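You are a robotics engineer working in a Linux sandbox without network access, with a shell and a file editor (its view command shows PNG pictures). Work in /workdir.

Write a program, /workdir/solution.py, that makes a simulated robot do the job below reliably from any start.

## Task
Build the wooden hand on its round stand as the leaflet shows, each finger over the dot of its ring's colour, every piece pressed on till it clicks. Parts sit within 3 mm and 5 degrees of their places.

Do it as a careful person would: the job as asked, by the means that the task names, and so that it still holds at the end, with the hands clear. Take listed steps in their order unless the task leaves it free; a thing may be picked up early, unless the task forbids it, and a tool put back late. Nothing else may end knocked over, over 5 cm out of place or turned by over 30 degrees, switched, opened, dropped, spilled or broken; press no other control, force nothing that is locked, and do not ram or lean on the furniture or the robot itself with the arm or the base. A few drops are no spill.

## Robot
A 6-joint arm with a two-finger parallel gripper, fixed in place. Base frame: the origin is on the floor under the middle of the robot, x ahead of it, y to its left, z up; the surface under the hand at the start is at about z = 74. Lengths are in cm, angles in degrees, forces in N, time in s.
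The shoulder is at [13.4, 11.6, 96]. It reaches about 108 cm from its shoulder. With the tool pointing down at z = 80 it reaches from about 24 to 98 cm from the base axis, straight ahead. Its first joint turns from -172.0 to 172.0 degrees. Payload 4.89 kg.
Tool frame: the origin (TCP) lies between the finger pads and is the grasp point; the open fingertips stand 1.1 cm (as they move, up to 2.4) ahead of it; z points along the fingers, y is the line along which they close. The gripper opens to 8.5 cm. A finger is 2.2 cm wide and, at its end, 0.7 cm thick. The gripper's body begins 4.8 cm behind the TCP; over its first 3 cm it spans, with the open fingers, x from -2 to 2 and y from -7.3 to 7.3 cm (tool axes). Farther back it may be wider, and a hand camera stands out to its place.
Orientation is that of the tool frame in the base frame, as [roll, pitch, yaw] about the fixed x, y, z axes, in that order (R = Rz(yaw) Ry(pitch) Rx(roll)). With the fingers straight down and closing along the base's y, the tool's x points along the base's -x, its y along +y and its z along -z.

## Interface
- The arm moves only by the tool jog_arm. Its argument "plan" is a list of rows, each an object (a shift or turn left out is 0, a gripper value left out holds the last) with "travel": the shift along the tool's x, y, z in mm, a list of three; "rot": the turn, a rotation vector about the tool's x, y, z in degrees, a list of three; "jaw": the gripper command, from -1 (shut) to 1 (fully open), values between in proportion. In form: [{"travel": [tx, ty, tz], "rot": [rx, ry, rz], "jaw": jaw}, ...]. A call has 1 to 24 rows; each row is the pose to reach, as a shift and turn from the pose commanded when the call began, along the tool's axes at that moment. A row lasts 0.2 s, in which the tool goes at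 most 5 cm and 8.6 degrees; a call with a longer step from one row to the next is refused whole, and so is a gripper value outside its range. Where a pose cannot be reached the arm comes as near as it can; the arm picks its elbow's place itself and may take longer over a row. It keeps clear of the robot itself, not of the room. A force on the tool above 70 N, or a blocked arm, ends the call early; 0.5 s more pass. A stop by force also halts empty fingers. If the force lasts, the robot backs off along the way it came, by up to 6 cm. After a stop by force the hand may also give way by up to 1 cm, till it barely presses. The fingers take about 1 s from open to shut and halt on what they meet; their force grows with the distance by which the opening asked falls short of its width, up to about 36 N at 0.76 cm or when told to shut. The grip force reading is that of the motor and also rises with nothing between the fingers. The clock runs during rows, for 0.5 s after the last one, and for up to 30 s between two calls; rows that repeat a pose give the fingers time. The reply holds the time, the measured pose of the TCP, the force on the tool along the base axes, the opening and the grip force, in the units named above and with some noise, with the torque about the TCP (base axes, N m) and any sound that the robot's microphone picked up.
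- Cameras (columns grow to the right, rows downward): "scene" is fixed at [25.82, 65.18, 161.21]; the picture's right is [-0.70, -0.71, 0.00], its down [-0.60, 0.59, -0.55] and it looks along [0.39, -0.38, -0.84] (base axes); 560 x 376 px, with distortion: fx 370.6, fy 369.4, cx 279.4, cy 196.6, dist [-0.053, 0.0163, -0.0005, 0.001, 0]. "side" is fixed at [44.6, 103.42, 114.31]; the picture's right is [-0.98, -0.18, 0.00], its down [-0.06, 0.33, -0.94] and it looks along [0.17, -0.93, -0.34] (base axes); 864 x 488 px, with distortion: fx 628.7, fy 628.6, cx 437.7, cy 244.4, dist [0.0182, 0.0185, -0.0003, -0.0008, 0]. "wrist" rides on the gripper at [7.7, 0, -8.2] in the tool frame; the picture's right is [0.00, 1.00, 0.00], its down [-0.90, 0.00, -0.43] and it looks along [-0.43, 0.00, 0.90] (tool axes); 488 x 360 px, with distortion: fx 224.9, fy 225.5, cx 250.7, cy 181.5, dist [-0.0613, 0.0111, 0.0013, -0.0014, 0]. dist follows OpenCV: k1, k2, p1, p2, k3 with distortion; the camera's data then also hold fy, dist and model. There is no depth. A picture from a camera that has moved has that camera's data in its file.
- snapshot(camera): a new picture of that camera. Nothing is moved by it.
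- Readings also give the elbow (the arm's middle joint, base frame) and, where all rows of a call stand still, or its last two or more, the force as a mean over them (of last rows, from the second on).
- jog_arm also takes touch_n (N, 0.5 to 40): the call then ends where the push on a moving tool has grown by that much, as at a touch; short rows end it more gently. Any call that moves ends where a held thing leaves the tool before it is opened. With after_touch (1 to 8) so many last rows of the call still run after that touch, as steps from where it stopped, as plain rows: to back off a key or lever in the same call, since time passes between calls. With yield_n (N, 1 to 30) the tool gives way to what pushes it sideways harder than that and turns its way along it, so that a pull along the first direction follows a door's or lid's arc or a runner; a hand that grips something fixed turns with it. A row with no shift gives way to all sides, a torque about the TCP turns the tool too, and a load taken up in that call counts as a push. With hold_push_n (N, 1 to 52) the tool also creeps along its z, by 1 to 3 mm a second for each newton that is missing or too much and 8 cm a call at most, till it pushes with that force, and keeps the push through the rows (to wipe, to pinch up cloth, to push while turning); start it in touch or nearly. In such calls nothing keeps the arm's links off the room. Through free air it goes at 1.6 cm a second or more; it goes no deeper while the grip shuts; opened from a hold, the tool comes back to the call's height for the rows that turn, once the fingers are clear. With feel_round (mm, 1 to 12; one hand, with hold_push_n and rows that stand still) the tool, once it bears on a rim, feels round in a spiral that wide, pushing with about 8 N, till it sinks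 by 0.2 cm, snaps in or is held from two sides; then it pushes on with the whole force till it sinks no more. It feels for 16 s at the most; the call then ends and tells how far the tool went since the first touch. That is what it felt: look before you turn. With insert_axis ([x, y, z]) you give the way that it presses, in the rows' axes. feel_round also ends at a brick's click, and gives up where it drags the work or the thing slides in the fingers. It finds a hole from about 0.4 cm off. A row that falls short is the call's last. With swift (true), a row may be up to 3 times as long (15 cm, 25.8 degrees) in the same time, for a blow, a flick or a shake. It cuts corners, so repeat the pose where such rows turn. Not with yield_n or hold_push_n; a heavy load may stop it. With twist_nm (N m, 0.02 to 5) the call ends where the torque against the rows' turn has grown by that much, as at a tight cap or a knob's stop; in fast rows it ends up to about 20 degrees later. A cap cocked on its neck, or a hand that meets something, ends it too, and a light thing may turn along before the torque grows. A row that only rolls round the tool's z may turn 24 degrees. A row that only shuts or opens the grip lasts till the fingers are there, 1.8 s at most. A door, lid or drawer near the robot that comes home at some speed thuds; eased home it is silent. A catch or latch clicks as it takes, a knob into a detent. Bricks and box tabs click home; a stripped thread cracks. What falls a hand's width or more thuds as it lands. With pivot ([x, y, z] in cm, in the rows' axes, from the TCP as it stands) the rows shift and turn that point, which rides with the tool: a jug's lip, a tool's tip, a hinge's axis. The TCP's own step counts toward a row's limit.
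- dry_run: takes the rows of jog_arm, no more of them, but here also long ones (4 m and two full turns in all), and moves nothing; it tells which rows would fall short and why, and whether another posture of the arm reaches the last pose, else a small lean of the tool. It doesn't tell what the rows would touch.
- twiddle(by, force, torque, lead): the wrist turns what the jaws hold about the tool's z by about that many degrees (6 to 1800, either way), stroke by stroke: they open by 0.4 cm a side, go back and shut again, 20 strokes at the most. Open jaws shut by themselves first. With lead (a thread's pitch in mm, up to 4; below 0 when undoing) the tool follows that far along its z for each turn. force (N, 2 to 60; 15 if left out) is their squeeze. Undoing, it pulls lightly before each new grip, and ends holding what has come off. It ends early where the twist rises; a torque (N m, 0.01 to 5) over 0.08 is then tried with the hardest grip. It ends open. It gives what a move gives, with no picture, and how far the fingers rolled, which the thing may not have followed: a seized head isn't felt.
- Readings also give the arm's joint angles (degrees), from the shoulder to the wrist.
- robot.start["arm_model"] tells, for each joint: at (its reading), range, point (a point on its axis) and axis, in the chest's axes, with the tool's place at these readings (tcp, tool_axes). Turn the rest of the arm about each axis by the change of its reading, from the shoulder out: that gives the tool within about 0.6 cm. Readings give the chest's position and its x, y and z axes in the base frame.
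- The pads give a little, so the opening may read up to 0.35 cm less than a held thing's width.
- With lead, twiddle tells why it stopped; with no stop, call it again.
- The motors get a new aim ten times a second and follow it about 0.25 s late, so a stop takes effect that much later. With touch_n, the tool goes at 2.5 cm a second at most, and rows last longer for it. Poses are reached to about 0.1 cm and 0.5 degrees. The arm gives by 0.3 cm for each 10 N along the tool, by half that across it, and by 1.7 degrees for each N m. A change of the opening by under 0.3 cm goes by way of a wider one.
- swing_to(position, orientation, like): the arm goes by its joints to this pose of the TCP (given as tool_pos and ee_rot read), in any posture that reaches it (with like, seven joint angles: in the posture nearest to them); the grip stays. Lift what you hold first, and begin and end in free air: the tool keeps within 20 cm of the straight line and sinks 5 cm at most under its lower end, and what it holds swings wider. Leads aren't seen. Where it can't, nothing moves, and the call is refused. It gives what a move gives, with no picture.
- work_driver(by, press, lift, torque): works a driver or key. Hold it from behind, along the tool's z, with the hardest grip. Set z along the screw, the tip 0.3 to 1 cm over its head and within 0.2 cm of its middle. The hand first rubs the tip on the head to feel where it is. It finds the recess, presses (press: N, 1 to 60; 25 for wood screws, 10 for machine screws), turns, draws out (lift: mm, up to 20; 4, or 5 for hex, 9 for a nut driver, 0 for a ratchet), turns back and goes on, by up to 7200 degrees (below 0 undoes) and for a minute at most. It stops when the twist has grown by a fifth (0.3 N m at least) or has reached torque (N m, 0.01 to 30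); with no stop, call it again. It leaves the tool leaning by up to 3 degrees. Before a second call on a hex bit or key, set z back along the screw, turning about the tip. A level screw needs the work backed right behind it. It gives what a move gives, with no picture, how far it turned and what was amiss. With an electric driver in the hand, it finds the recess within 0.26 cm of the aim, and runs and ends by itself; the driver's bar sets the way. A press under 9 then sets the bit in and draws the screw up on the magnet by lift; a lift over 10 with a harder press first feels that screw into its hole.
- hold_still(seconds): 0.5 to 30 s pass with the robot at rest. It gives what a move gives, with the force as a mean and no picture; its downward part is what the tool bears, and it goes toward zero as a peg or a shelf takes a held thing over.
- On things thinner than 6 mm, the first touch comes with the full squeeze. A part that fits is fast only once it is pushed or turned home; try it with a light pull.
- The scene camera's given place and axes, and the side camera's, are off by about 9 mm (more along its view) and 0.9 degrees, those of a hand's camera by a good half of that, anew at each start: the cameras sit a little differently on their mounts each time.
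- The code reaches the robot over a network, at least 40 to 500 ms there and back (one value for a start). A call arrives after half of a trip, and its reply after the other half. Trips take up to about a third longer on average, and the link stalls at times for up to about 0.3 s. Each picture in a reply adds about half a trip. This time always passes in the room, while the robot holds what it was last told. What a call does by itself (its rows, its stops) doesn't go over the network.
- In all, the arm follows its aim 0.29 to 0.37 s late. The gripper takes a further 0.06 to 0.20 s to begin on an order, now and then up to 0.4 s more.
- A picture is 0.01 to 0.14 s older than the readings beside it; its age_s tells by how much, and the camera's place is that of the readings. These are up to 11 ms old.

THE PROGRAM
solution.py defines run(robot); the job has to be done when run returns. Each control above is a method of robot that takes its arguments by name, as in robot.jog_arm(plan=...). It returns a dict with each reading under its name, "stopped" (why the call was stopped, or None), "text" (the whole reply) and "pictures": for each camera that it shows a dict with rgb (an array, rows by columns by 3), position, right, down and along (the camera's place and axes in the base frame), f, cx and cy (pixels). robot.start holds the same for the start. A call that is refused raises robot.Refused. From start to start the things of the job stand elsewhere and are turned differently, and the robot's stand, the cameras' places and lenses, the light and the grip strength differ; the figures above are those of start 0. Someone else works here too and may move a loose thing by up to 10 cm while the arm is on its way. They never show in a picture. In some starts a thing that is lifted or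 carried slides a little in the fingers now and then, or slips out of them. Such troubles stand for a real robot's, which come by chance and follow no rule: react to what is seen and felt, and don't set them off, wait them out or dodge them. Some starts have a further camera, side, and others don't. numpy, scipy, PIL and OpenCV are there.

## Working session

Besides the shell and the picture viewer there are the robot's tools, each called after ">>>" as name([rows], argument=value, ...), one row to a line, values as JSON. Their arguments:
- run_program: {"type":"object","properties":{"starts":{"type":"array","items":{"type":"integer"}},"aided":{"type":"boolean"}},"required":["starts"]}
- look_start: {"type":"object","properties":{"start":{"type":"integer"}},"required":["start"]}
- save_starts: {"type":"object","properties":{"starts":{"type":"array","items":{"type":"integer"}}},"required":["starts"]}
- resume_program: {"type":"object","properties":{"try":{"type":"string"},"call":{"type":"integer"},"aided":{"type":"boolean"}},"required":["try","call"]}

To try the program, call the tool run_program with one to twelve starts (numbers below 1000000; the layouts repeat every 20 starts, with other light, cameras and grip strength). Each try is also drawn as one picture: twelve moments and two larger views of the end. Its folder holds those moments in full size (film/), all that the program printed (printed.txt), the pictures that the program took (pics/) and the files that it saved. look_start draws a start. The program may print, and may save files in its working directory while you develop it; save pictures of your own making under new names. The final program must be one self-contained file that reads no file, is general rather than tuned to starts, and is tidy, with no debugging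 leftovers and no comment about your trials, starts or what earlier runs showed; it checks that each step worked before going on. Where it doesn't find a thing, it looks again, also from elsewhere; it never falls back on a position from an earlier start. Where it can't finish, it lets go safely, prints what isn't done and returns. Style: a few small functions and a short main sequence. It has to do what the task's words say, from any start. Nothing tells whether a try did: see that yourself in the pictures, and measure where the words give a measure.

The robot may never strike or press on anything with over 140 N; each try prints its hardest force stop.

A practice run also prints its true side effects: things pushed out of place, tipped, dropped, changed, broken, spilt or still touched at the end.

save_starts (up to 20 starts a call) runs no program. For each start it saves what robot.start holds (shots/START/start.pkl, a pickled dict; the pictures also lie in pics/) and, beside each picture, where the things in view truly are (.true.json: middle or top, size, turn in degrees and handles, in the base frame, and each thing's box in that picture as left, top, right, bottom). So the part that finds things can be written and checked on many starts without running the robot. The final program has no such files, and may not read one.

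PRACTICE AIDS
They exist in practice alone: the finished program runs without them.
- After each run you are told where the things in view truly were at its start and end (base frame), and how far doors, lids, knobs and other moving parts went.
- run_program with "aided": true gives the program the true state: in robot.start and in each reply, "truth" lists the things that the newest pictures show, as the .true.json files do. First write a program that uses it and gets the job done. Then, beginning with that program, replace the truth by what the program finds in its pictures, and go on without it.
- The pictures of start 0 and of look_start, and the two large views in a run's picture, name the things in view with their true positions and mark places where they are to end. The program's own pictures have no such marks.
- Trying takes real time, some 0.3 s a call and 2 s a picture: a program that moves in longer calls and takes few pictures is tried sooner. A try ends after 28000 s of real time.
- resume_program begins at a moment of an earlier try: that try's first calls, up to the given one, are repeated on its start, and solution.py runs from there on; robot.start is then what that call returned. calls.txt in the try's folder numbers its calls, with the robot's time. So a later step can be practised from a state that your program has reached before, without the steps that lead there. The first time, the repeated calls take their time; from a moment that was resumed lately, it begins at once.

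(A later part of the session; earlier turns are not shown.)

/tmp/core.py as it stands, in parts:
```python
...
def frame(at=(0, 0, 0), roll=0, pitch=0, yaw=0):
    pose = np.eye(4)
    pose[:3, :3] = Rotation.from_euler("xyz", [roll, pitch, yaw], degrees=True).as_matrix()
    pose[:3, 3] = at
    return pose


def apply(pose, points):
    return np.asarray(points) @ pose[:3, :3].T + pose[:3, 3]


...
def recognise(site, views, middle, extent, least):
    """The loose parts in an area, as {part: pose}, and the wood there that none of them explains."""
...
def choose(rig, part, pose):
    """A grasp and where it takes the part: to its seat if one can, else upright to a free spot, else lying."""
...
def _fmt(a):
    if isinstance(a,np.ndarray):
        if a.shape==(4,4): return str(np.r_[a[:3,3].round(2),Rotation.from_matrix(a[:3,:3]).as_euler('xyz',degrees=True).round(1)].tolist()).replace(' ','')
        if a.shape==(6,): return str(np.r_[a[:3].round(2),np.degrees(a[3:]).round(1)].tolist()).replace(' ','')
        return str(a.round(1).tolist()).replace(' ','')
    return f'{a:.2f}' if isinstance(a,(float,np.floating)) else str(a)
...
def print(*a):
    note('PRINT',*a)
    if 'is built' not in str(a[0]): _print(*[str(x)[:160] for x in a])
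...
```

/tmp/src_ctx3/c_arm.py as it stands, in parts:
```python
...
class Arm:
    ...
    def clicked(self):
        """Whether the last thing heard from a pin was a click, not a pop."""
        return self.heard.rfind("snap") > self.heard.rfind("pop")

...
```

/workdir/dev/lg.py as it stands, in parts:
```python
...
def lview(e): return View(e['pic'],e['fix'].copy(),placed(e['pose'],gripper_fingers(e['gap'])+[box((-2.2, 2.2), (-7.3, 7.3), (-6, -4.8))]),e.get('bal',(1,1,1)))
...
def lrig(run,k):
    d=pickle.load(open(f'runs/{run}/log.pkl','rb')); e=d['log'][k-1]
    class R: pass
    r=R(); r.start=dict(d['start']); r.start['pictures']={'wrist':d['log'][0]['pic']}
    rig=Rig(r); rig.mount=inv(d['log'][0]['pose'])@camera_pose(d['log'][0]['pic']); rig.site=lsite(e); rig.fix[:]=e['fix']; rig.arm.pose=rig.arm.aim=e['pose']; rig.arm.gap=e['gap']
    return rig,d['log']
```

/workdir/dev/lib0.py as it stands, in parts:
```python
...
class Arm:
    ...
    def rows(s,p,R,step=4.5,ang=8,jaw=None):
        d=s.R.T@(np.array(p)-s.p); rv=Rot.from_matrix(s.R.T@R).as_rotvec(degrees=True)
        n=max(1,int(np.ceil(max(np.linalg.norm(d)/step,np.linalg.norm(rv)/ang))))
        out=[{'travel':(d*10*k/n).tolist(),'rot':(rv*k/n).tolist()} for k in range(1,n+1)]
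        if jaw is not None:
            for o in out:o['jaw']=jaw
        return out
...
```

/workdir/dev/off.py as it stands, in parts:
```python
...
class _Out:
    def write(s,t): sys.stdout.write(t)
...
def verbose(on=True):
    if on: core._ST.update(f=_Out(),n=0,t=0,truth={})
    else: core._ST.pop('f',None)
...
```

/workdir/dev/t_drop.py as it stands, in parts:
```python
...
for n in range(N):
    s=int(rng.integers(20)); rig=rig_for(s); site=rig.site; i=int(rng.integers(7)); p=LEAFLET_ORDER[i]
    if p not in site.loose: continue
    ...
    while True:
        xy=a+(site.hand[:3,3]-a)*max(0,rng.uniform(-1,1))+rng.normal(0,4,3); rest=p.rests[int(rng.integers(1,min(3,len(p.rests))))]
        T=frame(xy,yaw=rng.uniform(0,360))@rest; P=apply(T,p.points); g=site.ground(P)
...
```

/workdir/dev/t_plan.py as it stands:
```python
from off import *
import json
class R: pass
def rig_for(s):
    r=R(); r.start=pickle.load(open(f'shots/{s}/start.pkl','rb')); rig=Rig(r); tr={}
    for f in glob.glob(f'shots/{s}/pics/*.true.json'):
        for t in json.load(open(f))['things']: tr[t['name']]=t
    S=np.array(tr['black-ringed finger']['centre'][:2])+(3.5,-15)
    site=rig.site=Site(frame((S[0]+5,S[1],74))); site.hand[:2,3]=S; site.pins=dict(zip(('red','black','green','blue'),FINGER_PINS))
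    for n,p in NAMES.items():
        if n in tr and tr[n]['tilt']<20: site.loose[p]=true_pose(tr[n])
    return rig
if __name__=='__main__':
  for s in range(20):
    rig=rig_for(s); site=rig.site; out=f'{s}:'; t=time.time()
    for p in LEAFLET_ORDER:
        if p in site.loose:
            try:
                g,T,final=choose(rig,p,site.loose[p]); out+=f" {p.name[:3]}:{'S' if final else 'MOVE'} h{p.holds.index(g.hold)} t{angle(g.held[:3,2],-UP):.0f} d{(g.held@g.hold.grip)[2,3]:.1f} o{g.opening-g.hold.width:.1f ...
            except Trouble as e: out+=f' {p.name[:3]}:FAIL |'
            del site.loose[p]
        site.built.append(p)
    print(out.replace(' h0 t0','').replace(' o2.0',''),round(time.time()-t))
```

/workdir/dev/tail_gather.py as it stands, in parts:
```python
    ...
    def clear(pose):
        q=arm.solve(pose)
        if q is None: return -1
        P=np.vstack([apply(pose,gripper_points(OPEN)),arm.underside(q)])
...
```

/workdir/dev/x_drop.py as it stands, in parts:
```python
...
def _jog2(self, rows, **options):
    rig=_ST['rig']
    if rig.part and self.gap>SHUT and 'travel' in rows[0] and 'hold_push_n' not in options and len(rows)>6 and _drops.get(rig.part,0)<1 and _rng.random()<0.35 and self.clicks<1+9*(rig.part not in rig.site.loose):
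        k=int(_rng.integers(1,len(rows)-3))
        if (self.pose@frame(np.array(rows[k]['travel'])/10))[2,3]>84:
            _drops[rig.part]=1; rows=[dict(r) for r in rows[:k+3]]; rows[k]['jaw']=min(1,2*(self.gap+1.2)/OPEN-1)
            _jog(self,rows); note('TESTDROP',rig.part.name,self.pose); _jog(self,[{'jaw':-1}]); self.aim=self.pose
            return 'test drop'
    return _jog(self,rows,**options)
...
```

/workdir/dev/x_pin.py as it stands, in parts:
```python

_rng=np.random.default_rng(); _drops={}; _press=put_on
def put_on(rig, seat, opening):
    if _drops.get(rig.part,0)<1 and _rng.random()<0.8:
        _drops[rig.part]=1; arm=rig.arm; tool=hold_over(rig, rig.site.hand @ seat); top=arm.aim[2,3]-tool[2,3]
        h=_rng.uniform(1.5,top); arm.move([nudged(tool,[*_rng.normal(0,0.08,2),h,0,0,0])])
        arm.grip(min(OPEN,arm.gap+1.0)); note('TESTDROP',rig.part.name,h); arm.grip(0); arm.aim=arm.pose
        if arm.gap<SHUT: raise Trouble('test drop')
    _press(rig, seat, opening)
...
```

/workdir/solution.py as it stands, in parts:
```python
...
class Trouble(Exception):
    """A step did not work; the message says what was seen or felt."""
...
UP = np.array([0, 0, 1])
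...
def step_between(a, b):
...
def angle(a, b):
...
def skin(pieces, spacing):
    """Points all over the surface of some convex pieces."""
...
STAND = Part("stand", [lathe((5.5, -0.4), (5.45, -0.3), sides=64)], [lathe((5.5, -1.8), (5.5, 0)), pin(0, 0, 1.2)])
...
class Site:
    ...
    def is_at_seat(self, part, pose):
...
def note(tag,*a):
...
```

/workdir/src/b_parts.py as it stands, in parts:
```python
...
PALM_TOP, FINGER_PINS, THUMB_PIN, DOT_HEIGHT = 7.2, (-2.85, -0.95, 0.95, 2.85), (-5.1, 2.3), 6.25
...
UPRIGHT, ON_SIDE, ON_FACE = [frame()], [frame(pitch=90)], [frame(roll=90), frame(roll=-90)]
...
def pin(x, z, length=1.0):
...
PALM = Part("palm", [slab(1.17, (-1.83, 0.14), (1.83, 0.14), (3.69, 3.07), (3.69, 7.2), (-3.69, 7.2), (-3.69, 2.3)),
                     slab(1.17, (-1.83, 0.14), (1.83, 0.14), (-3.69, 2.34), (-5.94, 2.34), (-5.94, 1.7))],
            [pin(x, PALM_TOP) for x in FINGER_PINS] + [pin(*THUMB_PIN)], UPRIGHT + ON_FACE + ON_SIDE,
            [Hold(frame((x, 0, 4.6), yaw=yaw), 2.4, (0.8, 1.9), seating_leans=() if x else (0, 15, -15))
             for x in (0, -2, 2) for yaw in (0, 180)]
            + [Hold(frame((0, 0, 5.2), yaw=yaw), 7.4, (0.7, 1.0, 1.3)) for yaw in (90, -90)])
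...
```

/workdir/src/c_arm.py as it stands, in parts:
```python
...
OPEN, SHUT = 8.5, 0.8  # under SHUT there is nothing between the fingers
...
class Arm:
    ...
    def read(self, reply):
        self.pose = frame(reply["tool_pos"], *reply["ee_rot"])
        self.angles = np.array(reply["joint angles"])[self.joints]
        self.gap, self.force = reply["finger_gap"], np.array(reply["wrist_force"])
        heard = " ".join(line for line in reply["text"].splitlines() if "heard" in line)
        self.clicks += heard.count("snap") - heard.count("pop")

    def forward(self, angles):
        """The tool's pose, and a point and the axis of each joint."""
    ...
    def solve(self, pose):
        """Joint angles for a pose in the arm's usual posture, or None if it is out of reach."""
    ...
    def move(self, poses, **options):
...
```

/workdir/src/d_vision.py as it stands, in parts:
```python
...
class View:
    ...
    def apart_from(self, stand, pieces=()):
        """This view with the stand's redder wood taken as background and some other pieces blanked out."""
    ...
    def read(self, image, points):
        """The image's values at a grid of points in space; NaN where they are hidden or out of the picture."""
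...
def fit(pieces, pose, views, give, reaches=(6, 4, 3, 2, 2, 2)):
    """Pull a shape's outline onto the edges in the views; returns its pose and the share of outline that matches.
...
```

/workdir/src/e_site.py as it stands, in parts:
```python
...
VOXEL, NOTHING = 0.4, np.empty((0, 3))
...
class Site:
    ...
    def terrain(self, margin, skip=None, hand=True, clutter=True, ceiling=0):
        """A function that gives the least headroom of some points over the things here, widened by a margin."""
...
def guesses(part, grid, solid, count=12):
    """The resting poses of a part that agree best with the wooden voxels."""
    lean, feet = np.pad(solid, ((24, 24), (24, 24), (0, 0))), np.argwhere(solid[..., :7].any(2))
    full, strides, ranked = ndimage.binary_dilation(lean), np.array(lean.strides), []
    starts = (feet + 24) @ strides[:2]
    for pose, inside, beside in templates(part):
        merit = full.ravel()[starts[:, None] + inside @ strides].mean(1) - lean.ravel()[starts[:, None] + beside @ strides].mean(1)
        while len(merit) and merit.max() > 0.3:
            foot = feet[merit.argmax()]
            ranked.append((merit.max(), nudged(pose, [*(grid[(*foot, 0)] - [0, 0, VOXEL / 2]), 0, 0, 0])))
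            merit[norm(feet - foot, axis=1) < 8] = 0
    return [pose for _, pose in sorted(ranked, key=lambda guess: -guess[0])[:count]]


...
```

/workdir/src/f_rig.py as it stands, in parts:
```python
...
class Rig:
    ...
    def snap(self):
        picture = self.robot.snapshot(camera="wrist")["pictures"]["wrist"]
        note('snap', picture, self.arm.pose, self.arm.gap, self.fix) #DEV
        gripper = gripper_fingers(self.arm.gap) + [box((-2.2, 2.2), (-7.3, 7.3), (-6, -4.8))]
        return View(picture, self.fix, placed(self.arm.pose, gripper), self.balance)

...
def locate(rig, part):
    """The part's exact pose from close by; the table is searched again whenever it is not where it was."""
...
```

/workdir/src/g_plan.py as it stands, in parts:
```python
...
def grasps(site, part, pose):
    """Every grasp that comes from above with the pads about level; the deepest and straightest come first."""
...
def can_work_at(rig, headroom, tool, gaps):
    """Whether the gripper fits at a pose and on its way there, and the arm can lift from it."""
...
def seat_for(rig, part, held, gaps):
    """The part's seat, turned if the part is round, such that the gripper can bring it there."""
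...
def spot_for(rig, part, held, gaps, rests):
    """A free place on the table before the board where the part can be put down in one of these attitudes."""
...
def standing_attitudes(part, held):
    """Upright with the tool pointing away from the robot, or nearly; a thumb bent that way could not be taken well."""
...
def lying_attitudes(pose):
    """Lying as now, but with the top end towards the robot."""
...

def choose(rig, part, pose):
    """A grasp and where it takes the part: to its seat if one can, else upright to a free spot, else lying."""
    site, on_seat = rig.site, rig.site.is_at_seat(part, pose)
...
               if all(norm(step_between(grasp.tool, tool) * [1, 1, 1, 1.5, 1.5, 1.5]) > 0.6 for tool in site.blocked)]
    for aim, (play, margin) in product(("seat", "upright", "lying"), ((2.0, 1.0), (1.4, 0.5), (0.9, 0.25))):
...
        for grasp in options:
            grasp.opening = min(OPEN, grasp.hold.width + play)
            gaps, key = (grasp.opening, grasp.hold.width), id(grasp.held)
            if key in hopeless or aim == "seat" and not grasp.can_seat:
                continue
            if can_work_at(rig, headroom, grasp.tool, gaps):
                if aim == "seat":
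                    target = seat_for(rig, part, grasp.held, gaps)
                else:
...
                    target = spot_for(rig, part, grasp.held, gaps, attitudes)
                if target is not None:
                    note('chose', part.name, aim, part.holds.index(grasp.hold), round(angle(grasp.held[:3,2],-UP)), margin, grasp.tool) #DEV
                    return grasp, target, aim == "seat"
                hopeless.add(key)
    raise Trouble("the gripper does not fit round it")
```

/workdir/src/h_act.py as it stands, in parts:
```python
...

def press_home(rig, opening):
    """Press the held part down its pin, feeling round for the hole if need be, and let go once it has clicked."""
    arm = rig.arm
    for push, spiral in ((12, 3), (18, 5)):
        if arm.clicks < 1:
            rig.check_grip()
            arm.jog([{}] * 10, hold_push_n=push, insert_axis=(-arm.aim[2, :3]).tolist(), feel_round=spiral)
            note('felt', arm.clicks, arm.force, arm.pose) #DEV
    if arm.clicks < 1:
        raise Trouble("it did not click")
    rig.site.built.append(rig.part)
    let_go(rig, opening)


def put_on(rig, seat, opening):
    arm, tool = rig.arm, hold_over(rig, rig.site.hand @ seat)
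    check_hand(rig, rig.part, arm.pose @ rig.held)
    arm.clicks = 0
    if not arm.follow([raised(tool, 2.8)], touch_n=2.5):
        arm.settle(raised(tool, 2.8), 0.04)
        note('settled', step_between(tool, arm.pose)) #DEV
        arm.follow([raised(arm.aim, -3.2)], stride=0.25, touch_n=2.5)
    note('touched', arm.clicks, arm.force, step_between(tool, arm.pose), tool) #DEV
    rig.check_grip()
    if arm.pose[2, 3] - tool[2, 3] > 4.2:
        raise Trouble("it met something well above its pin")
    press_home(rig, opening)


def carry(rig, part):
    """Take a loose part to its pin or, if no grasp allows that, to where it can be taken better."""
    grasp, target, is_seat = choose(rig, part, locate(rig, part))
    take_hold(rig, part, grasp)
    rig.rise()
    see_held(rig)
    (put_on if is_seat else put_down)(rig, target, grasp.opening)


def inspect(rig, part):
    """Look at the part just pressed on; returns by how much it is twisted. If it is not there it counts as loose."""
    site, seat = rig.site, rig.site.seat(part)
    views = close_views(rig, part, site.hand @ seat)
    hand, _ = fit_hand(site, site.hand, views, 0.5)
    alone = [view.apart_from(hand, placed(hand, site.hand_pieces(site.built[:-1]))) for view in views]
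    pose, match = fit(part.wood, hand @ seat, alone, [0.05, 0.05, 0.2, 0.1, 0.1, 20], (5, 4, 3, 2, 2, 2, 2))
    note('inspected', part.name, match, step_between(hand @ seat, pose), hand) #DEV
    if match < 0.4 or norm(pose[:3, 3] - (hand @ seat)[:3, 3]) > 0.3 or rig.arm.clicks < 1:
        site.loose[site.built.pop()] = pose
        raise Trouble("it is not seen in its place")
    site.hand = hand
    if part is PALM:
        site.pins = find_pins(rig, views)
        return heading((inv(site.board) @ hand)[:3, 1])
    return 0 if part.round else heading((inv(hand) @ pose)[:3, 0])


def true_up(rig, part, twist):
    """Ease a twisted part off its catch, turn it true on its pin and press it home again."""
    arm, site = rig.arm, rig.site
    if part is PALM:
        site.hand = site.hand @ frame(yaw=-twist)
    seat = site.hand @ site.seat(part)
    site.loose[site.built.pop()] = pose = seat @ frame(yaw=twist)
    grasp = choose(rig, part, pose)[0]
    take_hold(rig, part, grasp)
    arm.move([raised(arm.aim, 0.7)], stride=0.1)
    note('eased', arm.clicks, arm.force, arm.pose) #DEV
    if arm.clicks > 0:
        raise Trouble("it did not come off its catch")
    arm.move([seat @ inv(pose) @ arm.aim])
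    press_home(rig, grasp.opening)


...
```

>>> run_program(starts=[330,331,332,333,334])

```text
start 330: the program ran to its end; ended at 1187 s after 531 calls; force stops 0; side effects: none; picture: runs/033_start330/film.png
truly, at the start (base frame, cm): wooden wrist middle [61.2, 55.6, 77.7], turned -140.0 degrees; wooden palm middle [83.4, 50.1, 78.9], turned -161.0 degrees; black-ringed finger middle [66.5, 46.5, 78.5], turned -90.0 degrees; green-ringed finger middle [66.5, 17.5, 78.2], turned -90.0 degrees; red-ringed finger middle [73.0, 10.5, 78.1], turned -90.0 degrees; blue-ringed finger middle [62.0, 61.2, 77.4], turned -82.0 degrees; wooden thumb middle [85.6, 35.8, 77.4], turned -109.0 degrees; round hand stand middle [70.0, 31.5, 76.3], turned -90.0 degrees
truly, at the end (base frame, cm): wooden wrist middle [70.0, 31.5, 79.6], turned 170.0 degrees; wooden palm middle [70.0, 32.7, 85.4], turned -90.0 degrees; black-ringed finger middle [70.0, 32.5, 92.3], turned 140.0 degrees; green-ringed finger middle [70.0, 30.6, 92.0], turned 165.0 degrees; red-ringed finger middle [70.0, 34.4, 91.8], turned -56.0 degrees; blue-ringed finger middle [70.0, 28.7, 91.2], turned -74.0 degrees; wooden thumb middle [70.0, 37.1, 86.4], turned -90.0 degrees; round hand stand middle [70.0, 31.5, 76.3], turned -91.0 degrees; wooden hand drawing board middle [75.0, 31.5, 74.9], turned -90.0 degrees
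palm: the move stopped early: stopped in row 6: the held thing left the tool; the commanded pose is now the measured one
built 7 cpu 119

start 331: the program ran to its end; ended at 931 s after 398 calls; force stops 0; side effects: none; picture: runs/033_start331/film.png
truly, at the start (base frame, cm): wooden wrist middle [72.2, 39.1, 77.7], turned 88.0 degrees; wooden palm middle [67.6, 54.0, 78.9], turned 95.0 degrees; black-ringed finger middle [51.5, 51.5, 78.5], turned -90.0 degrees; green-ringed finger middle [51.5, 22.5, 78.2], turned -90.0 degrees; red-ringed finger middle [58.0, 15.5, 78.1], turned -90.0 degrees; blue-ringed finger middle [39.0, 48.1, 76.6], turned 98.0 degrees; wooden thumb middle [69.5, 33.3, 77.4], turned -36.0 degrees
truly, at the end (base frame, cm): wooden wrist middle [55.0, 36.5, 79.6], turned -3.0 degrees; wooden palm middle [55.0, 37.6, 85.4], turned -90.0 degrees; black-ringed finger middle [55.0, 37.4, 92.3], turned 134.0 degrees; green-ringed finger middle [55.0, 35.5, 92.0], turned -44.0 degrees; red-ringed finger middle [55.0, 39.3, 91.8], turned 165.0 degrees; blue-ringed finger middle [55.0, 33.6, 91.2], turned -44.0 degrees; wooden thumb middle [55.0, 42.1, 86.4], turned -91.0 degrees; round hand stand middle [55.0, 36.5, 76.3], turned -90.0 degrees; wooden hand drawing board middle [60.0, 36.5, 74.9], turned -90.0 degrees
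built 7 cpu 73

start 332: the program ran to its end; ended at 2170 s after 827 calls; force stops 0; side effects: none; picture: runs/033_start332/film.png
truly, at the start (base frame, cm): wooden wrist middle [43.2, 33.9, 76.9], turned 113.0 degrees; wooden palm middle [54.5, 4.8, 78.9], turned 4.0 degrees; black-ringed finger middle [56.5, 46.5, 78.5], turned -90.0 degrees; green-ringed finger middle [56.5, 17.5, 78.2], turned -90.0 degrees; red-ringed finger middle [63.0, 10.5, 78.1], turned -90.0 degrees; blue-ringed finger middle [54.5, 41.9, 77.4], turned 103.0 degrees; wooden thumb middle [70.5, 43.7, 77.4], turned -33.0 degrees; round hand stand middle [60.0, 31.5, 76.3], turned -90.0 degrees; wooden hand drawing board middle [65.0, 31.5, 74.9], turned -90.0 degrees
truly, at the end (base frame, cm): wooden wrist middle [59.9, 31.5, 79.6], turned 43.0 degrees; wooden palm middle [59.9, 32.6, 85.4], turned -90.0 degrees; black-ringed finger middle [59.9, 32.4, 92.3], turned -86.0 degrees; green-ringed finger middle [60.0, 30.5, 92.0], turned 165.0 degrees; red-ringed finger middle [59.9, 34.3, 91.8], turned 157.0 degrees; blue-ringed finger middle [60.0, 28.6, 91.2], turned -101.0 degrees; wooden thumb middle [59.9, 37.0, 86.4], turned -90.0 degrees; round hand stand middle [59.9, 31.5, 76.3], turned -90.0 degrees; wooden hand drawing board middle [65.0, 31.5, 74.9], turned -90.0 degrees
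palm: it did not click
built 7 cpu 305

start 333: the program ran to its end; ended at 1550 s after 636 calls; force stops 0; side effects: none; picture: runs/033_start333/film.png
truly, at the start (base frame, cm): wooden wrist middle [74.7, 57.0, 77.7], turned -99.0 degrees; wooden palm middle [49.4, 22.6, 78.1], turned 32.0 degrees; black-ringed finger middle [61.5, 51.5, 78.5], turned -90.0 degrees; green-ringed finger middle [61.5, 22.5, 78.2], turned -90.0 degrees; red-ringed finger middle [68.0, 15.5, 78.1], turned -90.0 degrees; blue-ringed finger middle [50.2, 43.9, 76.6], turned -105.0 degrees; wooden thumb middle [74.1, 65.8, 77.4], turned 31.0 degrees
truly, at the end (base frame, cm): wooden wrist middle [65.0, 36.5, 79.6], turned -19.0 degrees; wooden palm middle [65.0, 37.7, 85.4], turned -90.0 degrees; black-ringed finger middle [65.0, 37.5, 92.3], turned 125.0 degrees; green-ringed finger middle [65.0, 35.6, 92.0], turned -15.0 degrees; red-ringed finger middle [65.0, 39.4, 91.8], turned -14.0 degrees; blue-ringed finger middle [65.0, 33.7, 91.2], turned -34.0 degrees; wooden thumb middle [65.0, 42.1, 86.4], turned -91.0 degrees; round hand stand middle [65.0, 36.5, 76.3], turned -90.0 degrees; wooden hand drawing board middle [70.0, 36.5, 74.9], turned -90.0 degrees
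palm: the move stopped early: stopped in row 6: the held thing left the tool; the commanded pose is now the measured one
built 7 cpu 187

start 334: the program ran to its end; ended at 1310 s after 539 calls; force stops 0; side effects: none; picture: runs/033_start334/film.png
truly, at the start (base frame, cm): wooden wrist middle [69.9, 47.2, 77.7], turned -134.0 degrees; wooden palm middle [70.8, 31.5, 78.9], turned -24.0 degrees; black-ringed finger middle [51.5, 46.5, 78.5], turned -90.0 degrees; green-ringed finger middle [51.5, 17.5, 78.2], turned -90.0 degrees; red-ringed finger middle [58.0, 10.5, 78.1], turned -90.0 degrees; blue-ringed finger middle [54.9, 23.3, 77.4], turned 92.0 degrees; wooden thumb middle [46.6, 60.4, 77.4], turned -6.0 degrees; round hand stand middle [55.0, 31.5, 76.3], turned -90.0 degrees; wooden hand drawing board middle [60.0, 31.5, 74.9], turned -90.0 degrees; wooden hand leaflet middle [87.3, 31.8, 87.3], turned -91.0 degrees
truly, at the end (base frame, cm): wooden wrist middle [55.0, 31.5, 79.6], turned 146.0 degrees; wooden palm middle [55.0, 32.6, 85.4], turned -90.0 degrees; black-ringed finger middle [55.0, 32.4, 92.3], turned 36.0 degrees; green-ringed finger middle [55.0, 30.5, 92.0], turned 165.0 degrees; red-ringed finger middle [55.0, 34.3, 91.8], turned 165.0 degrees; blue-ringed finger middle [55.0, 28.6, 91.2], turned 103.0 degrees; wooden thumb middle [54.9, 37.1, 86.4], turned -89.0 degrees; round hand stand middle [55.0, 31.5, 76.3], turned -90.0 degrees; wooden hand drawing board middle [60.0, 31.5, 74.9], turned -90.0 degrees
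wrist: the move stopped early: stopped in row 10: the held thing left the tool; the commanded pose is now the measured one
palm: the move stopped early: stopped in row 6: the held thing left the tool; the commanded pose is now the measured one
built 7 cpu 142
```

```bash
cd /workdir; grep -E "chose|gripped|PRINT|TESTDROP|heard|felt|touched|inspected|twist" runs/033_start332/notes.txt | sed -n 1,42p | sed 's/stopped in row.*//' | cut -c1-130; grep -h -E "pop" runs/033_*/notes.txt | cut -c1-60 | wc -l; grep -h chose runs/033_*/notes.txt | awk '{print $5,$(NF-4)}' | sort | uniq -c
```

```text
[38 p18 t100] chose wrist seat 0 0 1.00 [43.18,33.9,76.84,180.0,0.0,-134.8]
[44 p19 t119] gripped 4.45 [0.0,-0.2,-0.9] [0.02,0.0,-0.02,0.1,-0.0,-0.0]
[53 p21 t134] TESTDROP wrist 5.72
[54 p21 t136] PRINT wrist: test drop
[77 p31 t200] chose wrist seat 0 0 1.00 [60.02,31.48,79.44,180.0,-0.0,-149.8]
[83 p32 t217]    > jog_arm ['heard: snap'] None [59.99, 31.51, 79.47] 4.39
[83 p32 t217] gripped 4.39 [-0.3,0.8,-0.1] [-0.03,0.03,0.03,-0.1,0.1,-0.1]
[84 p32 t220]    > jog_arm ['heard: pop'] None [59.98, 31.54, 80.81] 4.39
[95 p35 t240]    > jog_arm ['heard: snap'] 
[95 p35 t240] touched 1 [2.9,0.9,-3.4] [-0.0,-0.03,-0.03,0.3,-0.2,0.2] [59.91,31.52,79.51,-179.9,1.1,-179.8]
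[105 p38 t258] inspected wrist 0.75 [-0.0,-0.01,0.03,0.0,0.0,-0.3] [59.99,31.48,76.63,0.0,0.0,-89.8]
[105 p38 t258] twist 0
[111 p41 t272] chose palm seat 0 15 1.00 [56.04,4.91,81.22,-180.0,-15.0,-176.0]
[117 p42 t289] gripped 2.39 [0.6,0.5,0.0] [-0.01,-0.01,-0.08,-0.2,-0.0,0.0]
[126 p44 t306] TESTDROP palm 3.15
[127 p44 t308] PRINT palm: test drop
[216 p86 t575] chose palm seat 0 0 1.00 [57.87,45.02,82.45,178.4,-21.5,-75.6]
[223 p87 t596] gripped 2.41 [1.0,0.2,-0.2] [-0.05,-0.02,-0.04,0.3,-0.2,-0.2]
[235 p90 t620] touched 0 [0.0,0.0,1.0] [-0.03,0.01,1.62,0.0,-0.2,0.2] [59.92,31.58,87.84,179.9,0.6,90.1]
[236 p90 t637] felt 0 [-0.2,2.8,6.0] [60.06,31.35,89.44,179.7,-0.4,89.9]
[237 p90 t654] felt 0 [0.9,7.2,6.1] [60.11,32.05,89.18,-179.8,0.8,90.3]
[237 p90 t654] PRINT palm: it did not click
[405 p166 t1148] chose palm upright 1 80 1.00 [47.23,33.15,79.27,-169.9,34.8,34.6]
[411 p167 t1182] gripped 2.37 [0.5,0.1,0.2] [-0.03,0.0,0.02,0.0,0.0,0.1]
[433 p172 t1234] chose palm seat 0 0 1.00 [44.62,20.1,79.39,180.0,-0.0,83.2]
[440 p173 t1258] gripped 2.41 [0.5,0.1,1.4] [-0.1,0.03,0.0,-0.1,0.1,-0.0]
[450 p176 t1276]    > jog_arm ['heard: snap'] 
[450 p176 t1276] touched 1 [-0.1,0.7,-1.6] [0.03,-0.04,-0.02,0.4,0.1,-0.0] [59.93,31.56,86.73,180.0,0.5,90.3]
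[460 p179 t1295] inspected palm 0.77 [0.0,0.0,-0.01,0.0,-0.0,-0.0] [59.98,31.46,76.61,0.0,0.0,-90.1]
[460 p179 t1295] twist 0.06
[466 p182 t1307] chose black-ringed finger upright 0 70 1.00 [54.74,50.17,77.62,180.0,20.0,116.5]
[473 p183 t1326] gripped 1.50 [-0.2,-0.5,-0.2] [0.04,0.05,0.01,-0.1,0.3,0.1]
[494 p188 t1379] chose black-ringed finger seat 0 0 1.00 [44.59,43.54,78.32,180.0,0.0,-135.1]
[500 p189 t1396] gripped 1.52 [0.0,-0.1,-0.4] [-0.06,-0.02,-0.1,-0.1,-0.1,-0.3]
[508 p191 t1411] TESTDROP black-ringed finger 2.80
[516 p193 t1422]    > jog_arm ['heard: snap'] 
[516 p193 t1422] touched 1 [0.8,1.6,-0.9] [0.0,-0.03,2.67,-0.0,-0.1,-0.2] [59.97,32.53,92.76,180.0,1.4,89.9]
[526 p196 t1441] inspected black-ringed finger 0.94 [-0.01,-0.01,0.06,0.0,-0.0,-1.9] [59.96,31.47,76.63,0.0,0.0,-90.1]
[526 p196 t1441] twist 0
[532 p199 t1453] chose green-ringed finger seat 0 0 1.00 [56.5,17.49,79.13,-180.0,-0.0,-165.1]
[538 p200 t1470] gripped 1.52 [0.4,-0.1,-0.2] [-0.01,-0.08,0.0,-0.0,0.1,-0.1]
[551 p203 t1496] touched 0 [0.5,-0.7,1.1] [0.01,0.11,0.86,0.4,-0.0,0.5] [59.97,30.61,92.98,-179.6,-0.1,89.8]
4
      6 black-ringed seat
      2 black-ringed upright
      9 blue-ringed seat
      2 blue-ringed upright
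      7 green-ringed seat
     11 palm seat
      1 palm upright
      7 red-ringed seat
      1 thumb lying
      8 thumb seat
      7 thumb upright
     10 wrist seat
      2 wrist upright
```

```bash
cd /workdir; awk '/TESTDROP palm/{f=1} /chose palm upright/{f=0} f' runs/033_start332/notes.txt | grep -v -E "seen (bl|gr|re|th)" | sed 's/stopped in row.*//' | cut -c1-130; python3 dev/lg.py 033_start332 3 1.0 52 53 54 85 89 92
```

```text
[126 p44 t306] TESTDROP palm 3.15
[127 p44 t308] PRINT palm: test drop
[143 p51 t348] surveyed hand 0.82 [59.96,31.48,76.63,0.0,0.0,-89.8]
[143 p51 t348] seen palm 0.46 [57.45,47.07,78.7,-3.7,80.4,-81.0]
[190 p73 t480] surveyed hand 0.86 [59.98,31.47,76.62,0.0,0.0,-89.8]
[190 p73 t480] seen palm 0.39 [58.1,43.87,75.86,0.0,0.0,103.5]
[210 p83 t552] surveyed hand 0.86 [59.97,31.49,76.62,0.0,0.0,-89.8]
[210 p83 t552] seen palm 0.45 [58.19,43.34,75.79,1.6,11.2,103.8]
[216 p86 t575] seen palm 0.52 [58.28,42.67,76.4,1.6,21.5,104.4]
[216 p86 t575] chose palm seat 0 0 1.00 [57.87,45.02,82.45,178.4,-21.5,-75.6]
[223 p87 t596] gripped 2.41 [1.0,0.2,-0.2] [-0.05,-0.02,-0.04,0.3,-0.2,-0.2]
[226 p88 t601] in hand 0.50 [-0.03,0.0,0.07,0.1,0.4,-0.1]
[229 p89 t610] in hand 0.45 [-0.06,0.04,-0.02,0.0,-0.1,-0.0]
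[231 p90 t612] track 0.93
[234 p90 t617] settled [-0.0,0.03,2.84,0.0,-0.2,0.2]
[235 p90 t620]    > jog_arm [] 
[235 p90 t620] touched 0 [0.0,0.0,1.0] [-0.03,0.01,1.62,0.0,-0.2,0.2] [59.92,31.58,87.84,179.9,0.6,90.1]
[236 p90 t637] felt 0 [-0.2,2.8,6.0] [60.06,31.35,89.44,179.7,-0.4,89.9]
[237 p90 t654] felt 0 [0.9,7.2,6.1] [60.11,32.05,89.18,-179.8,0.8,90.3]
[237 p90 t654] PRINT palm: it did not click
[240 p91 t658] in hand 0.43 [0.01,-0.02,0.1,-0.1,0.7,0.2]
[243 p92 t666] in hand 0.46 [-0.13,-0.03,-0.01,-0.1,0.4,0.1]
[245 p92 t673]    > jog_arm [] 
[245 p92 t673] early touch [0.5,-0.1,1.1] [0.0,-0.09,2.3,-0.1,-0.0,-0.2]
[247 p92 t677]    > jog_arm [] 
[247 p92 t677] put down [0.3,-0.1,0.4] [-0.03,-0.12,2.3,-0.3,-0.0,-0.3]
[265 p99 t718] surveyed hand 0.89 [59.97,31.45,76.62,0.0,0.0,-89.8]
[265 p99 t718] seen palm 0.45 [45.77,32.4,74.95,-0.2,10.6,34.3]
[285 p109 t780] surveyed hand 0.88 [59.96,31.45,76.62,0.0,0.0,-89.8]
[285 p109 t780] seen palm 0.48 [45.71,32.37,75.01,-0.5,12.6,33.7]
[332 p131 t909] surveyed hand 0.88 [59.97,31.45,76.62,0.0,0.0,-89.8]
[332 p131 t909] seen palm 0.43 [45.67,32.33,74.93,1.1,11.4,35.2]
[352 p141 t983] surveyed hand 0.86 [59.96,31.46,76.62,0.0,0.0,-89.8]
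[352 p141 t983] seen palm 0.45 [45.72,32.38,74.98,-0.6,11.5,33.4]
[399 p163 t1113] surveyed hand 0.87 [59.99,31.46,76.62,0.0,0.0,-89.8]
[399 p163 t1113] seen palm 0.44 [43.04,30.33,79.55,177.5,76.5,-146.9]
[405 p166 t1148] seen palm 0.55 [43.34,30.63,80.55,179.9,65.2,-145.5]
```

View /workdir/v/a.png

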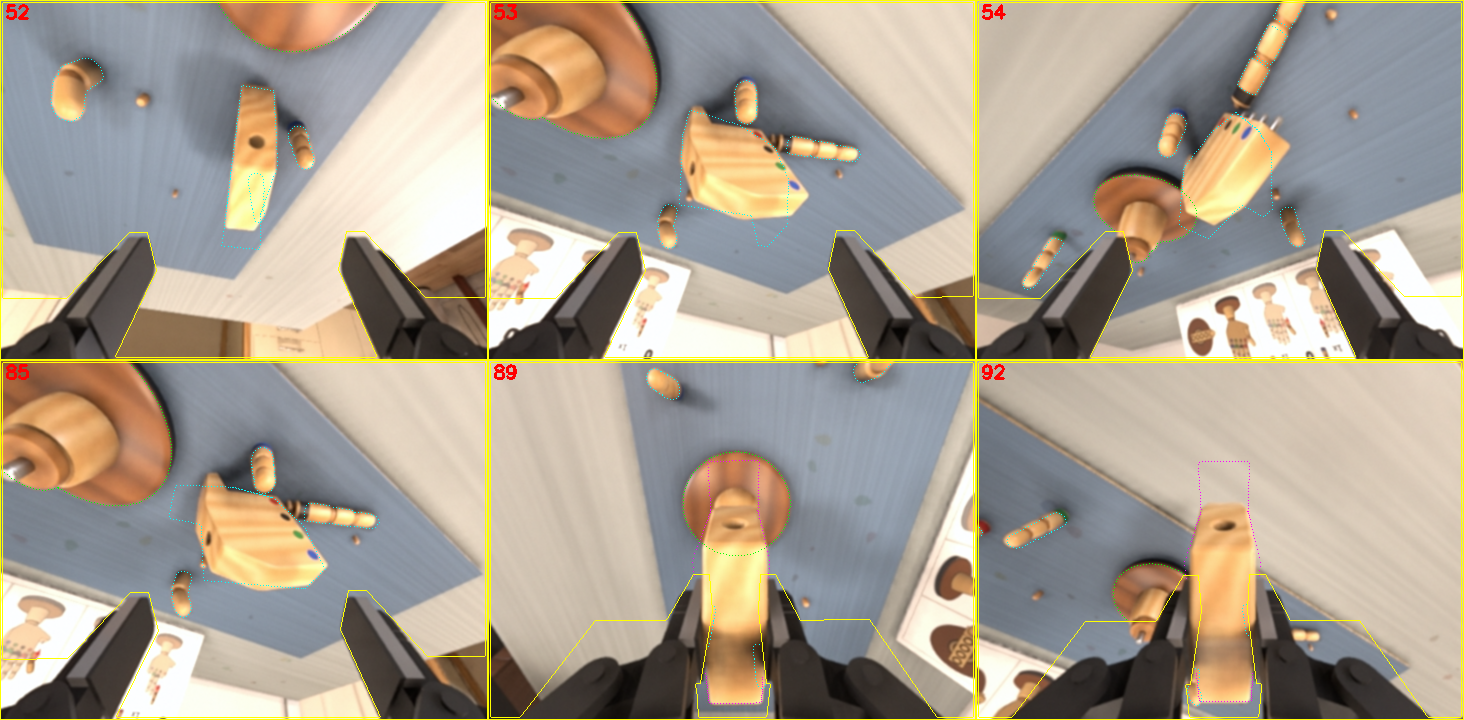

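```bash
cd /workdir; python3 - <<'EOF'
def sub(f,a,b):
    s=open(f).read(); assert s.count(a)==1,(f,a,s.count(a)); open(f,'w').write(s.replace(a,b))
sub('src/b_parts.py','''[pin(*THUMB_PIN)], UPRIGHT + ON_FACE + ON_SIDE,
''','''[pin(*THUMB_PIN)],
            UPRIGHT + ON_FACE + ON_SIDE + [frame(pitch=57.6), frame(pitch=-114.8)],
''')
EOF
python3 - <<'EOF'
import sys; sys.path.insert(0,'/workdir/dev')
from lg import *
verbose()
for k,n in ((51,7),(54,3),(99,7),(102,3)):
    rig,L=lrig('033_start332',k); site=rig.site; site.loose.pop(PALM,None)
    views=[lview(e) for e in L[k-n:k]]; verbose(); 
    core._ST.pop('f')
    found,_=recognise(site,views,*((apply(site.board,[-12,0,0]),(32,48),0.35) if n==7 else (mid,(14,14),0.5))); site.loose.update(found)
    T=found[PALM]; mid=apply(T,PALM.middle); print(k,core._fmt(T),round(fit(PALM.wood,T,[v.apart_from(site.hand) for v in views],[.01],(2,))[1],2))
    verbose()
    for i in range(4 if n==3 else 0):
        site.loose[PALM]=T; g,T,f=choose(rig,PALM,T)
        if f: break
EOF
sed -e 's/i=int(rng.integers(7))/i=1/' -e 's/rest=p.rests\[int(rng.integers(1,min(3,len(p.rests))))\]/rest=p.rests[int(rng.integers(3,len(p.rests)))]/' dev/t_drop.py > dev/t_drop1.py; timeout 400 python3 dev/t_drop1.py 5 40
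```

```text
51 [58.88,40.64,81.46,-180.0,-65.2,103.3] 0.73
54 [58.81,40.65,81.39,179.9,-65.2,102.7] 0.79
[0 p0 t0] chose palm upright 4 60 1.00 [57.57,46.18,81.73,179.9,54.8,102.6]
[0 p0 t0] chose palm seat 0 0 1.00 [45.07,44.0,79.29,-180.0,0.0,-135.7]
99 [43.46,30.68,80.6,-180.0,-65.2,35.4] 0.77
102 [43.34,30.64,80.56,180.0,-65.2,34.6] 0.77
[0 p0 t0] chose palm upright 0 80 1.00 [47.23,33.16,79.28,-170.0,34.8,34.6]
[0 p0 t0] chose palm seat 0 0 1.00 [44.31,32.04,79.29,180.0,0.0,-64.8]
16 palm X rel hand [ 26. -17.   2.] r 82.0 board x 21.0 axis -40 near 19.1 t 3
8 palm X rel hand [  4. -18.   3.] r 65.0 board x -1.0 axis -168 near 0.4 t 5
[(('palm', 'LUS'), 1), (('palm', 'S'), 10), (('palm', 'US'), 27), (('palm', 'X'), 2)] 227
```

```bash
cd /workdir; grep -E "chose|gripped|PRINT|TESTDROP|heard|felt|touched|inspected" runs/032_start325/notes.txt | sed -n 1,16p | sed 's/stopped in row.*//' | cut -c1-130; echo; grep -l "snap, snap" runs/0[123]*/notes.txt; for f in runs/03*/notes.txt; do echo -n "$(grep heard $f | grep -o "snap" | wc -l)-$(grep heard $f | grep -o "pop" | wc -l) "; done; grep -h -o "heard: [a-z, ]*" runs/0[123]*/notes.txt | sort | uniq -c
```

```text
[37 p18 t105] chose wrist seat 0 0 1.00 [64.74,50.03,77.65,180.0,-0.0,-134.8]
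[42 p19 t123] gripped 4.44 [0.5,-0.3,-0.9] [-0.04,-0.03,0.07,0.0,-0.0,0.2]
[56 p22 t150] touched 0 [0.0,-1.0,0.0] [-0.01,0.04,1.03,0.2,0.1,-0.1] [54.95,31.5,79.51,-179.9,0.6,-179.8]
[57 p22 t152]    > jog_arm ['heard: snap'] 
[57 p22 t152] felt 1 [-0.3,-0.4,0.0] [54.94,31.51,79.42,-180.0,0.6,-179.2]
[67 p25 t171] inspected wrist 0.77 [-0.01,0.0,-0.01,-0.0,0.0,1.8] [55.04,31.46,76.67,0.0,0.0,-89.8]
[73 p28 t183] chose palm seat 1 0 0.25 [57.18,43.1,80.17,180.0,0.0,-108.6]
[80 p29 t204] gripped 2.43 [-1.4,0.1,-0.4] [0.01,0.06,-0.02,-0.3,-0.1,0.0]
[89 p31 t219] TESTDROP palm 2.48
[90 p31 t220]    > jog_arm ['heard: snap'] None [54.95, 31.52, 89.22] 2.4
[91 p31 t222]    > jog_arm ['heard: pop, pop'] None [54.9, 31.43, 93.44] 2.4
[97 p33 t231]    > jog_arm ['heard: snap, snap'] 
[97 p33 t231] touched 2 [-0.4,0.5,-2.5] [0.04,-0.01,-0.02,0.0,0.1,-0.0] [54.97,31.44,89.24,-180.0,-0.0,-90.0]
[107 p36 t250] inspected palm 0.85 [0.01,0.01,-0.06,0.0,-0.0,-0.1] [55.02,31.44,76.64,0.0,-0.0,-89.8]
[113 p39 t261] chose black-ringed finger seat 0 0 1.00 [51.53,46.44,79.13,-180.0,0.0,-179.8]
[118 p40 t278] gripped 1.57 [0.6,-0.5,-0.2] [0.03,-0.01,-0.0,0.1,0.1,0.1]

runs/019_start13/notes.txt
runs/032_start324/notes.txt
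runs/032_start325/notes.txt
runs/033_start333/notes.txt
7-0 7-0 8-1 7-0 7-0 7-0 8-1 7-0 7-0 7-0 7-0 7-0 8-1 6-1 7-0 3-0 8-1 7-0 8-1 7-0 9-4 5-2 3-0 5-1 8-1 8-1 8-1 9-2 7-0      34 heard: pop
      4 heard: pop, pop
    491 heard: snap
    216 heard: snap 
      4 heard: snap, snap
      1 heard: snap, snap 
     16 heard: snapheard
     87 heard: thud
      3 heard: thud, thud
```

```bash
cd /workdir; grep -h "snapshot \[" runs/0[123]*/notes.txt | wc -l; python3 - <<'EOF'
def sub(f,a,b):
    s=open(f).read(); assert s.count(a)==1,(f,a,s.count(a)); open(f,'w').write(s.replace(a,b))
sub('src/c_arm.py','''np.array(reply["wrist_force"])
        heard =''','''np.array(reply["wrist_force"])
        self.listen(reply)

    def listen(self, reply):
        heard =''')
sub('src/f_rig.py','''        picture = self.robot.snapshot(camera="wrist")["pictures"]["wrist"]
''','''        reply = self.robot.snapshot(camera="wrist")
        self.arm.listen(reply)
        picture = reply["pictures"]["wrist"]
''')
sub('src/h_act.py','''def press_home(rig, opening):
    """Press the held part down its pin, feeling round for the hole if need be, and let go once it has clicked."""
    arm = rig.arm
    for push, spiral in ((12, 3), (18, 5)):
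        if arm.clicks < 1:
''','''def press_home(rig, opening, clicks_before):
    """Press the held part down its pin, feeling round for the hole, till it and all under it have clicked; let go."""
    arm, built = rig.arm, rig.site.built
    for push, spiral in ((12, 3), (18, 5)):
        if arm.clicks <= max(clicks_before, len(built)):
''')
sub('src/h_act.py','''    if arm.clicks < 1:
        raise Trouble("it did not click")
    rig.site.built.append(rig.part)
''','''    if arm.clicks <= clicks_before:
        raise Trouble("it did not click")
    built.append(rig.part)
    arm.clicks = len(built)
''')
sub('src/h_act.py','''    arm.clicks = 0
''','''    clicks_before = arm.clicks
''')
sub('src/h_act.py','''        raise Trouble("it met something well above its pin")
    press_home(rig, opening)''','''        raise Trouble("it met something well above its pin")
    press_home(rig, opening, clicks_before)''')
sub('src/h_act.py','''    grasp, target, is_seat = choose(rig, part, locate(rig, part))
''','''    site, pose = rig.site, locate(rig, part)
    if site.is_at_seat(part, pose) and rig.arm.clicks > len(site.built):  # it has dropped onto its pin and clicked
        del site.loose[part]
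        site.built.append(part)
        return
    grasp, target, is_seat = choose(rig, part, pose)
''')
sub('src/h_act.py','''> 0.3 or rig.arm.clicks < 1:
        site.loose[site.built.pop()] = pose
''','''> 0.3 or rig.arm.clicks < len(site.built):
        site.loose[site.built.pop()] = pose
        rig.arm.clicks = min(rig.arm.clicks, len(site.built))
''')
sub('src/h_act.py','''    if arm.clicks > 0:
        raise Trouble("it did not come off its catch")
    arm.move([seat @ inv(pose) @ arm.aim])
    press_home(rig, grasp.opening)''','''    clicks = arm.clicks
    if clicks > len(site.built):
        raise Trouble("it did not come off its catch")
    arm.move([seat @ inv(pose) @ arm.aim])
    press_home(rig, grasp.opening, clicks)''')
EOF
dev/build.sh clean; awk 'length>120{print FILENAME":"FNR": "length}' src/*.py | while read l; do f=${l%%:*}; n=$(echo $l | cut -d: -f2); sed -n "${n}p" $f | grep -v '#DEV' | sed "s|^|$f:$n |"; done; python3 -m pyflakes solution.py 2>&1 | head; python3 - <<'EOF'
import re,collections
s=open('/workdir/solution.py').read()
c=collections.Counter(re.findall(r'[A-Za-z_]\w*',s))
names=set(re.findall(r'def (\w+)',s))|set(re.findall(r'\b[A-Z][A-Z_]{2,}\b',s))|set(re.findall(r'self\.(\w+)',s))
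print([n for n in names if c[n]<2], c['force'])
EOF
```

```text
0
1218 solution.py
src/d_vision.py:128             step = np.linalg.solve(rows.T * weight @ rows + np.diag(give ** -2.0), rows.T * weight @ offsets - moved / give ** 2)
src/e_site.py:133         solid[tuple((apply(pose, skin(part.wood, 0.3)) / VOXEL + [24.5, 24.5, 0]).astype(int).clip(0, [47, 47, 24]).T)] = True
src/e_site.py:146         merit = full.ravel()[starts[:, None] + inside @ strides].mean(1) - lean.ravel()[starts[:, None] + beside @ strides].mean(1)
src/f_rig.py:126         hand, _ = fit(STAND.wood, site.hand, views, [2, 2, 1, 0.01, 0.01, 0.01] + [0.7] * 6, (16, 12, 8, 6, 4, 3, 2, 2, 2))
src/g_plan.py:109                     attitudes = standing_attitudes(part, grasp.held) if aim == "upright" else lying_attitudes(grasp.pose)
python3.13: No module named pyflakes
['run', 'MORPH_ELLIPSE', 'force', 'MORPH_OPEN', 'INTER_CUBIC', '__post_init__', 'INTER_LINEAR'] 1
```

```bash
cd /workdir; python3 - <<'EOF'
def sub(f,a,b):
    s=open(f).read(); assert s.count(a)==1,(f,a,s.count(a)); open(f,'w').write(s.replace(a,b))
sub('src/c_arm.py','''        self.gap, self.force = reply["finger_gap"], np.array(reply["wrist_force"])
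''','''        self.gap = reply["finger_gap"]
        self.force = np.array(reply["wrist_force"]) #DEV
''')
sub('src/d_vision.py','''            step = np.linalg.solve(rows.T * weight @ rows + np.diag(give ** -2.0), rows.T * weight @ offsets - moved / give ** 2)
''','''            stiffness = rows.T * weight @ rows + np.diag(give ** -2.0)
            step = np.linalg.solve(stiffness, rows.T * weight @ offsets - moved / give ** 2)
''')
sub('src/e_site.py','''        solid[tuple((apply(pose, skin(part.wood, 0.3)) / VOXEL + [24.5, 24.5, 0]).astype(int).clip(0, [47, 47, 24]).T)] = True
''','''        shell = apply(pose, skin(part.wood, 0.3)) / VOXEL + [24.5, 24.5, 0]
        solid[tuple(shell.astype(int).clip(0, [47, 47, 24]).T)] = True
''')
sub('src/e_site.py','''        merit = full.ravel()[starts[:, None] + inside @ strides].mean(1) - lean.ravel()[starts[:, None] + beside @ strides].mean(1)
''','''        merit = full.take(starts + inside @ strides).mean(1) - lean.take(starts + beside @ strides).mean(1)
''')
sub('src/e_site.py','starts = (feet + 24) @ strides[:2]','starts = (feet + 24) @ strides[:2, None]')
sub('src/f_rig.py','''        hand, _ = fit(STAND.wood, site.hand, views, [2, 2, 1, 0.01, 0.01, 0.01] + [0.7] * 6, (16, 12, 8, 6, 4, 3, 2, 2, 2))
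''','''        give = [2, 2, 1, 0.01, 0.01, 0.01] + [0.7] * 6
        hand, _ = fit(STAND.wood, site.hand, views, give, (16, 12, 8, 6, 4, 3, 2, 2, 2))
''')
s=open('src/g_plan.py').read(); i=s.index('def choose(')
s=s[:i]+'''def target_for(rig, part, grasp, aim):
    """Where a grasp can take the part for this aim, or None."""
    gaps = grasp.opening, grasp.hold.width
    if aim == "seat":
        return seat_for(rig, part, grasp.held, gaps)
    attitudes = standing_attitudes(part, grasp.held) if aim == "upright" else lying_attitudes(grasp.pose)
    return spot_for(rig, part, grasp.held, gaps, attitudes)


def choose(rig, part, pose):
    """A grasp and where it takes the part: to its seat if one can, else upright to a free spot, else lying."""
    site, on_seat = rig.site, rig.site.is_at_seat(part, pose)
    options = [grasp for grasp in grasps(site, part, pose)
               if all(norm(step_between(grasp.tool, tool) * [1, 1, 1, 1.5, 1.5, 1.5]) > 0.6 for tool in site.blocked)]
    for aim, (play, margin) in product(("seat", "upright", "lying"), ((2.0, 1.0), (1.4, 0.5), (0.9, 0.25))):
        headroom, hopeless = site.terrain(0 if on_seat else margin, part, clutter=margin > 0.3 and not on_seat), set()
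        for grasp in options:
            if id(grasp.held) in hopeless or aim == "seat" and not grasp.can_seat:
                continue
            grasp.opening = min(OPEN, grasp.hold.width + play)
            if can_work_at(rig, headroom, grasp.tool, (grasp.opening, grasp.hold.width)):
                target = target_for(rig, part, grasp, aim)
                if target is not None:
                    note('chose', part.name, aim, part.holds.index(grasp.hold), round(angle(grasp.held[:3,2],-UP)), margin, grasp.tool) #DEV
                    return grasp, target, aim == "seat"
                hopeless.add(id(grasp.held))
    raise Trouble("the gripper does not fit round it")


'''
open('src/g_plan.py','w').write(s)
EOF
dev/build.sh clean; awk 'length>120' solution.py | wc -l; python3 - <<'EOF'
import sys; sys.path.insert(0,'/workdir/dev')
from lg import *
verbose()
rig,L=lrig('033_start332',51); site=rig.site; site.loose.clear()
found,_=recognise(site,[lview(e) for e in L[44:51]],apply(site.board,[-12,0,0]),(32,48),0.35); site.loose.update(found); choose(rig,PALM,found[PALM])
EOF
dev/build.sh; cat dev/x_drop.py dev/x_pin.py | sed 's/self.clicks<1+9\*(rig.part not in rig.site.loose)/True/; s/_rng.random()<0.35/_rng.random()<0.2/; s/_rng.random()<0.8/_rng.random()<0.45/' >> solution.py; tail -32 solution.py | grep -c "^_pr=print"
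```

```text
1225 solution.py
0
[0 p0 t0] seen green-ringed finger 0.90 [56.53,17.5,74.9,0.0,0.0,3.0]
[0 p0 t0] seen red-ringed finger 0.84 [62.96,10.45,74.84,-0.0,0.0,-1.7]
[0 p0 t0] seen thumb 0.84 [70.86,43.3,74.92,0.0,-0.0,-35.7]
[0 p0 t0] seen blue-ringed finger 0.76 [54.51,41.91,74.86,0.0,-0.0,0.4]
[0 p0 t0] seen palm 0.75 [58.88,40.64,81.46,-180.0,-65.2,103.3]
[0 p0 t0] seen black-ringed finger 0.68 [56.34,46.88,75.82,-177.4,90.0,-61.5]
[0 p0 t0] chose palm upright 0 60 1.00 [57.57,46.21,80.63,-180.0,54.8,103.3]
1283 solution.py
2
```

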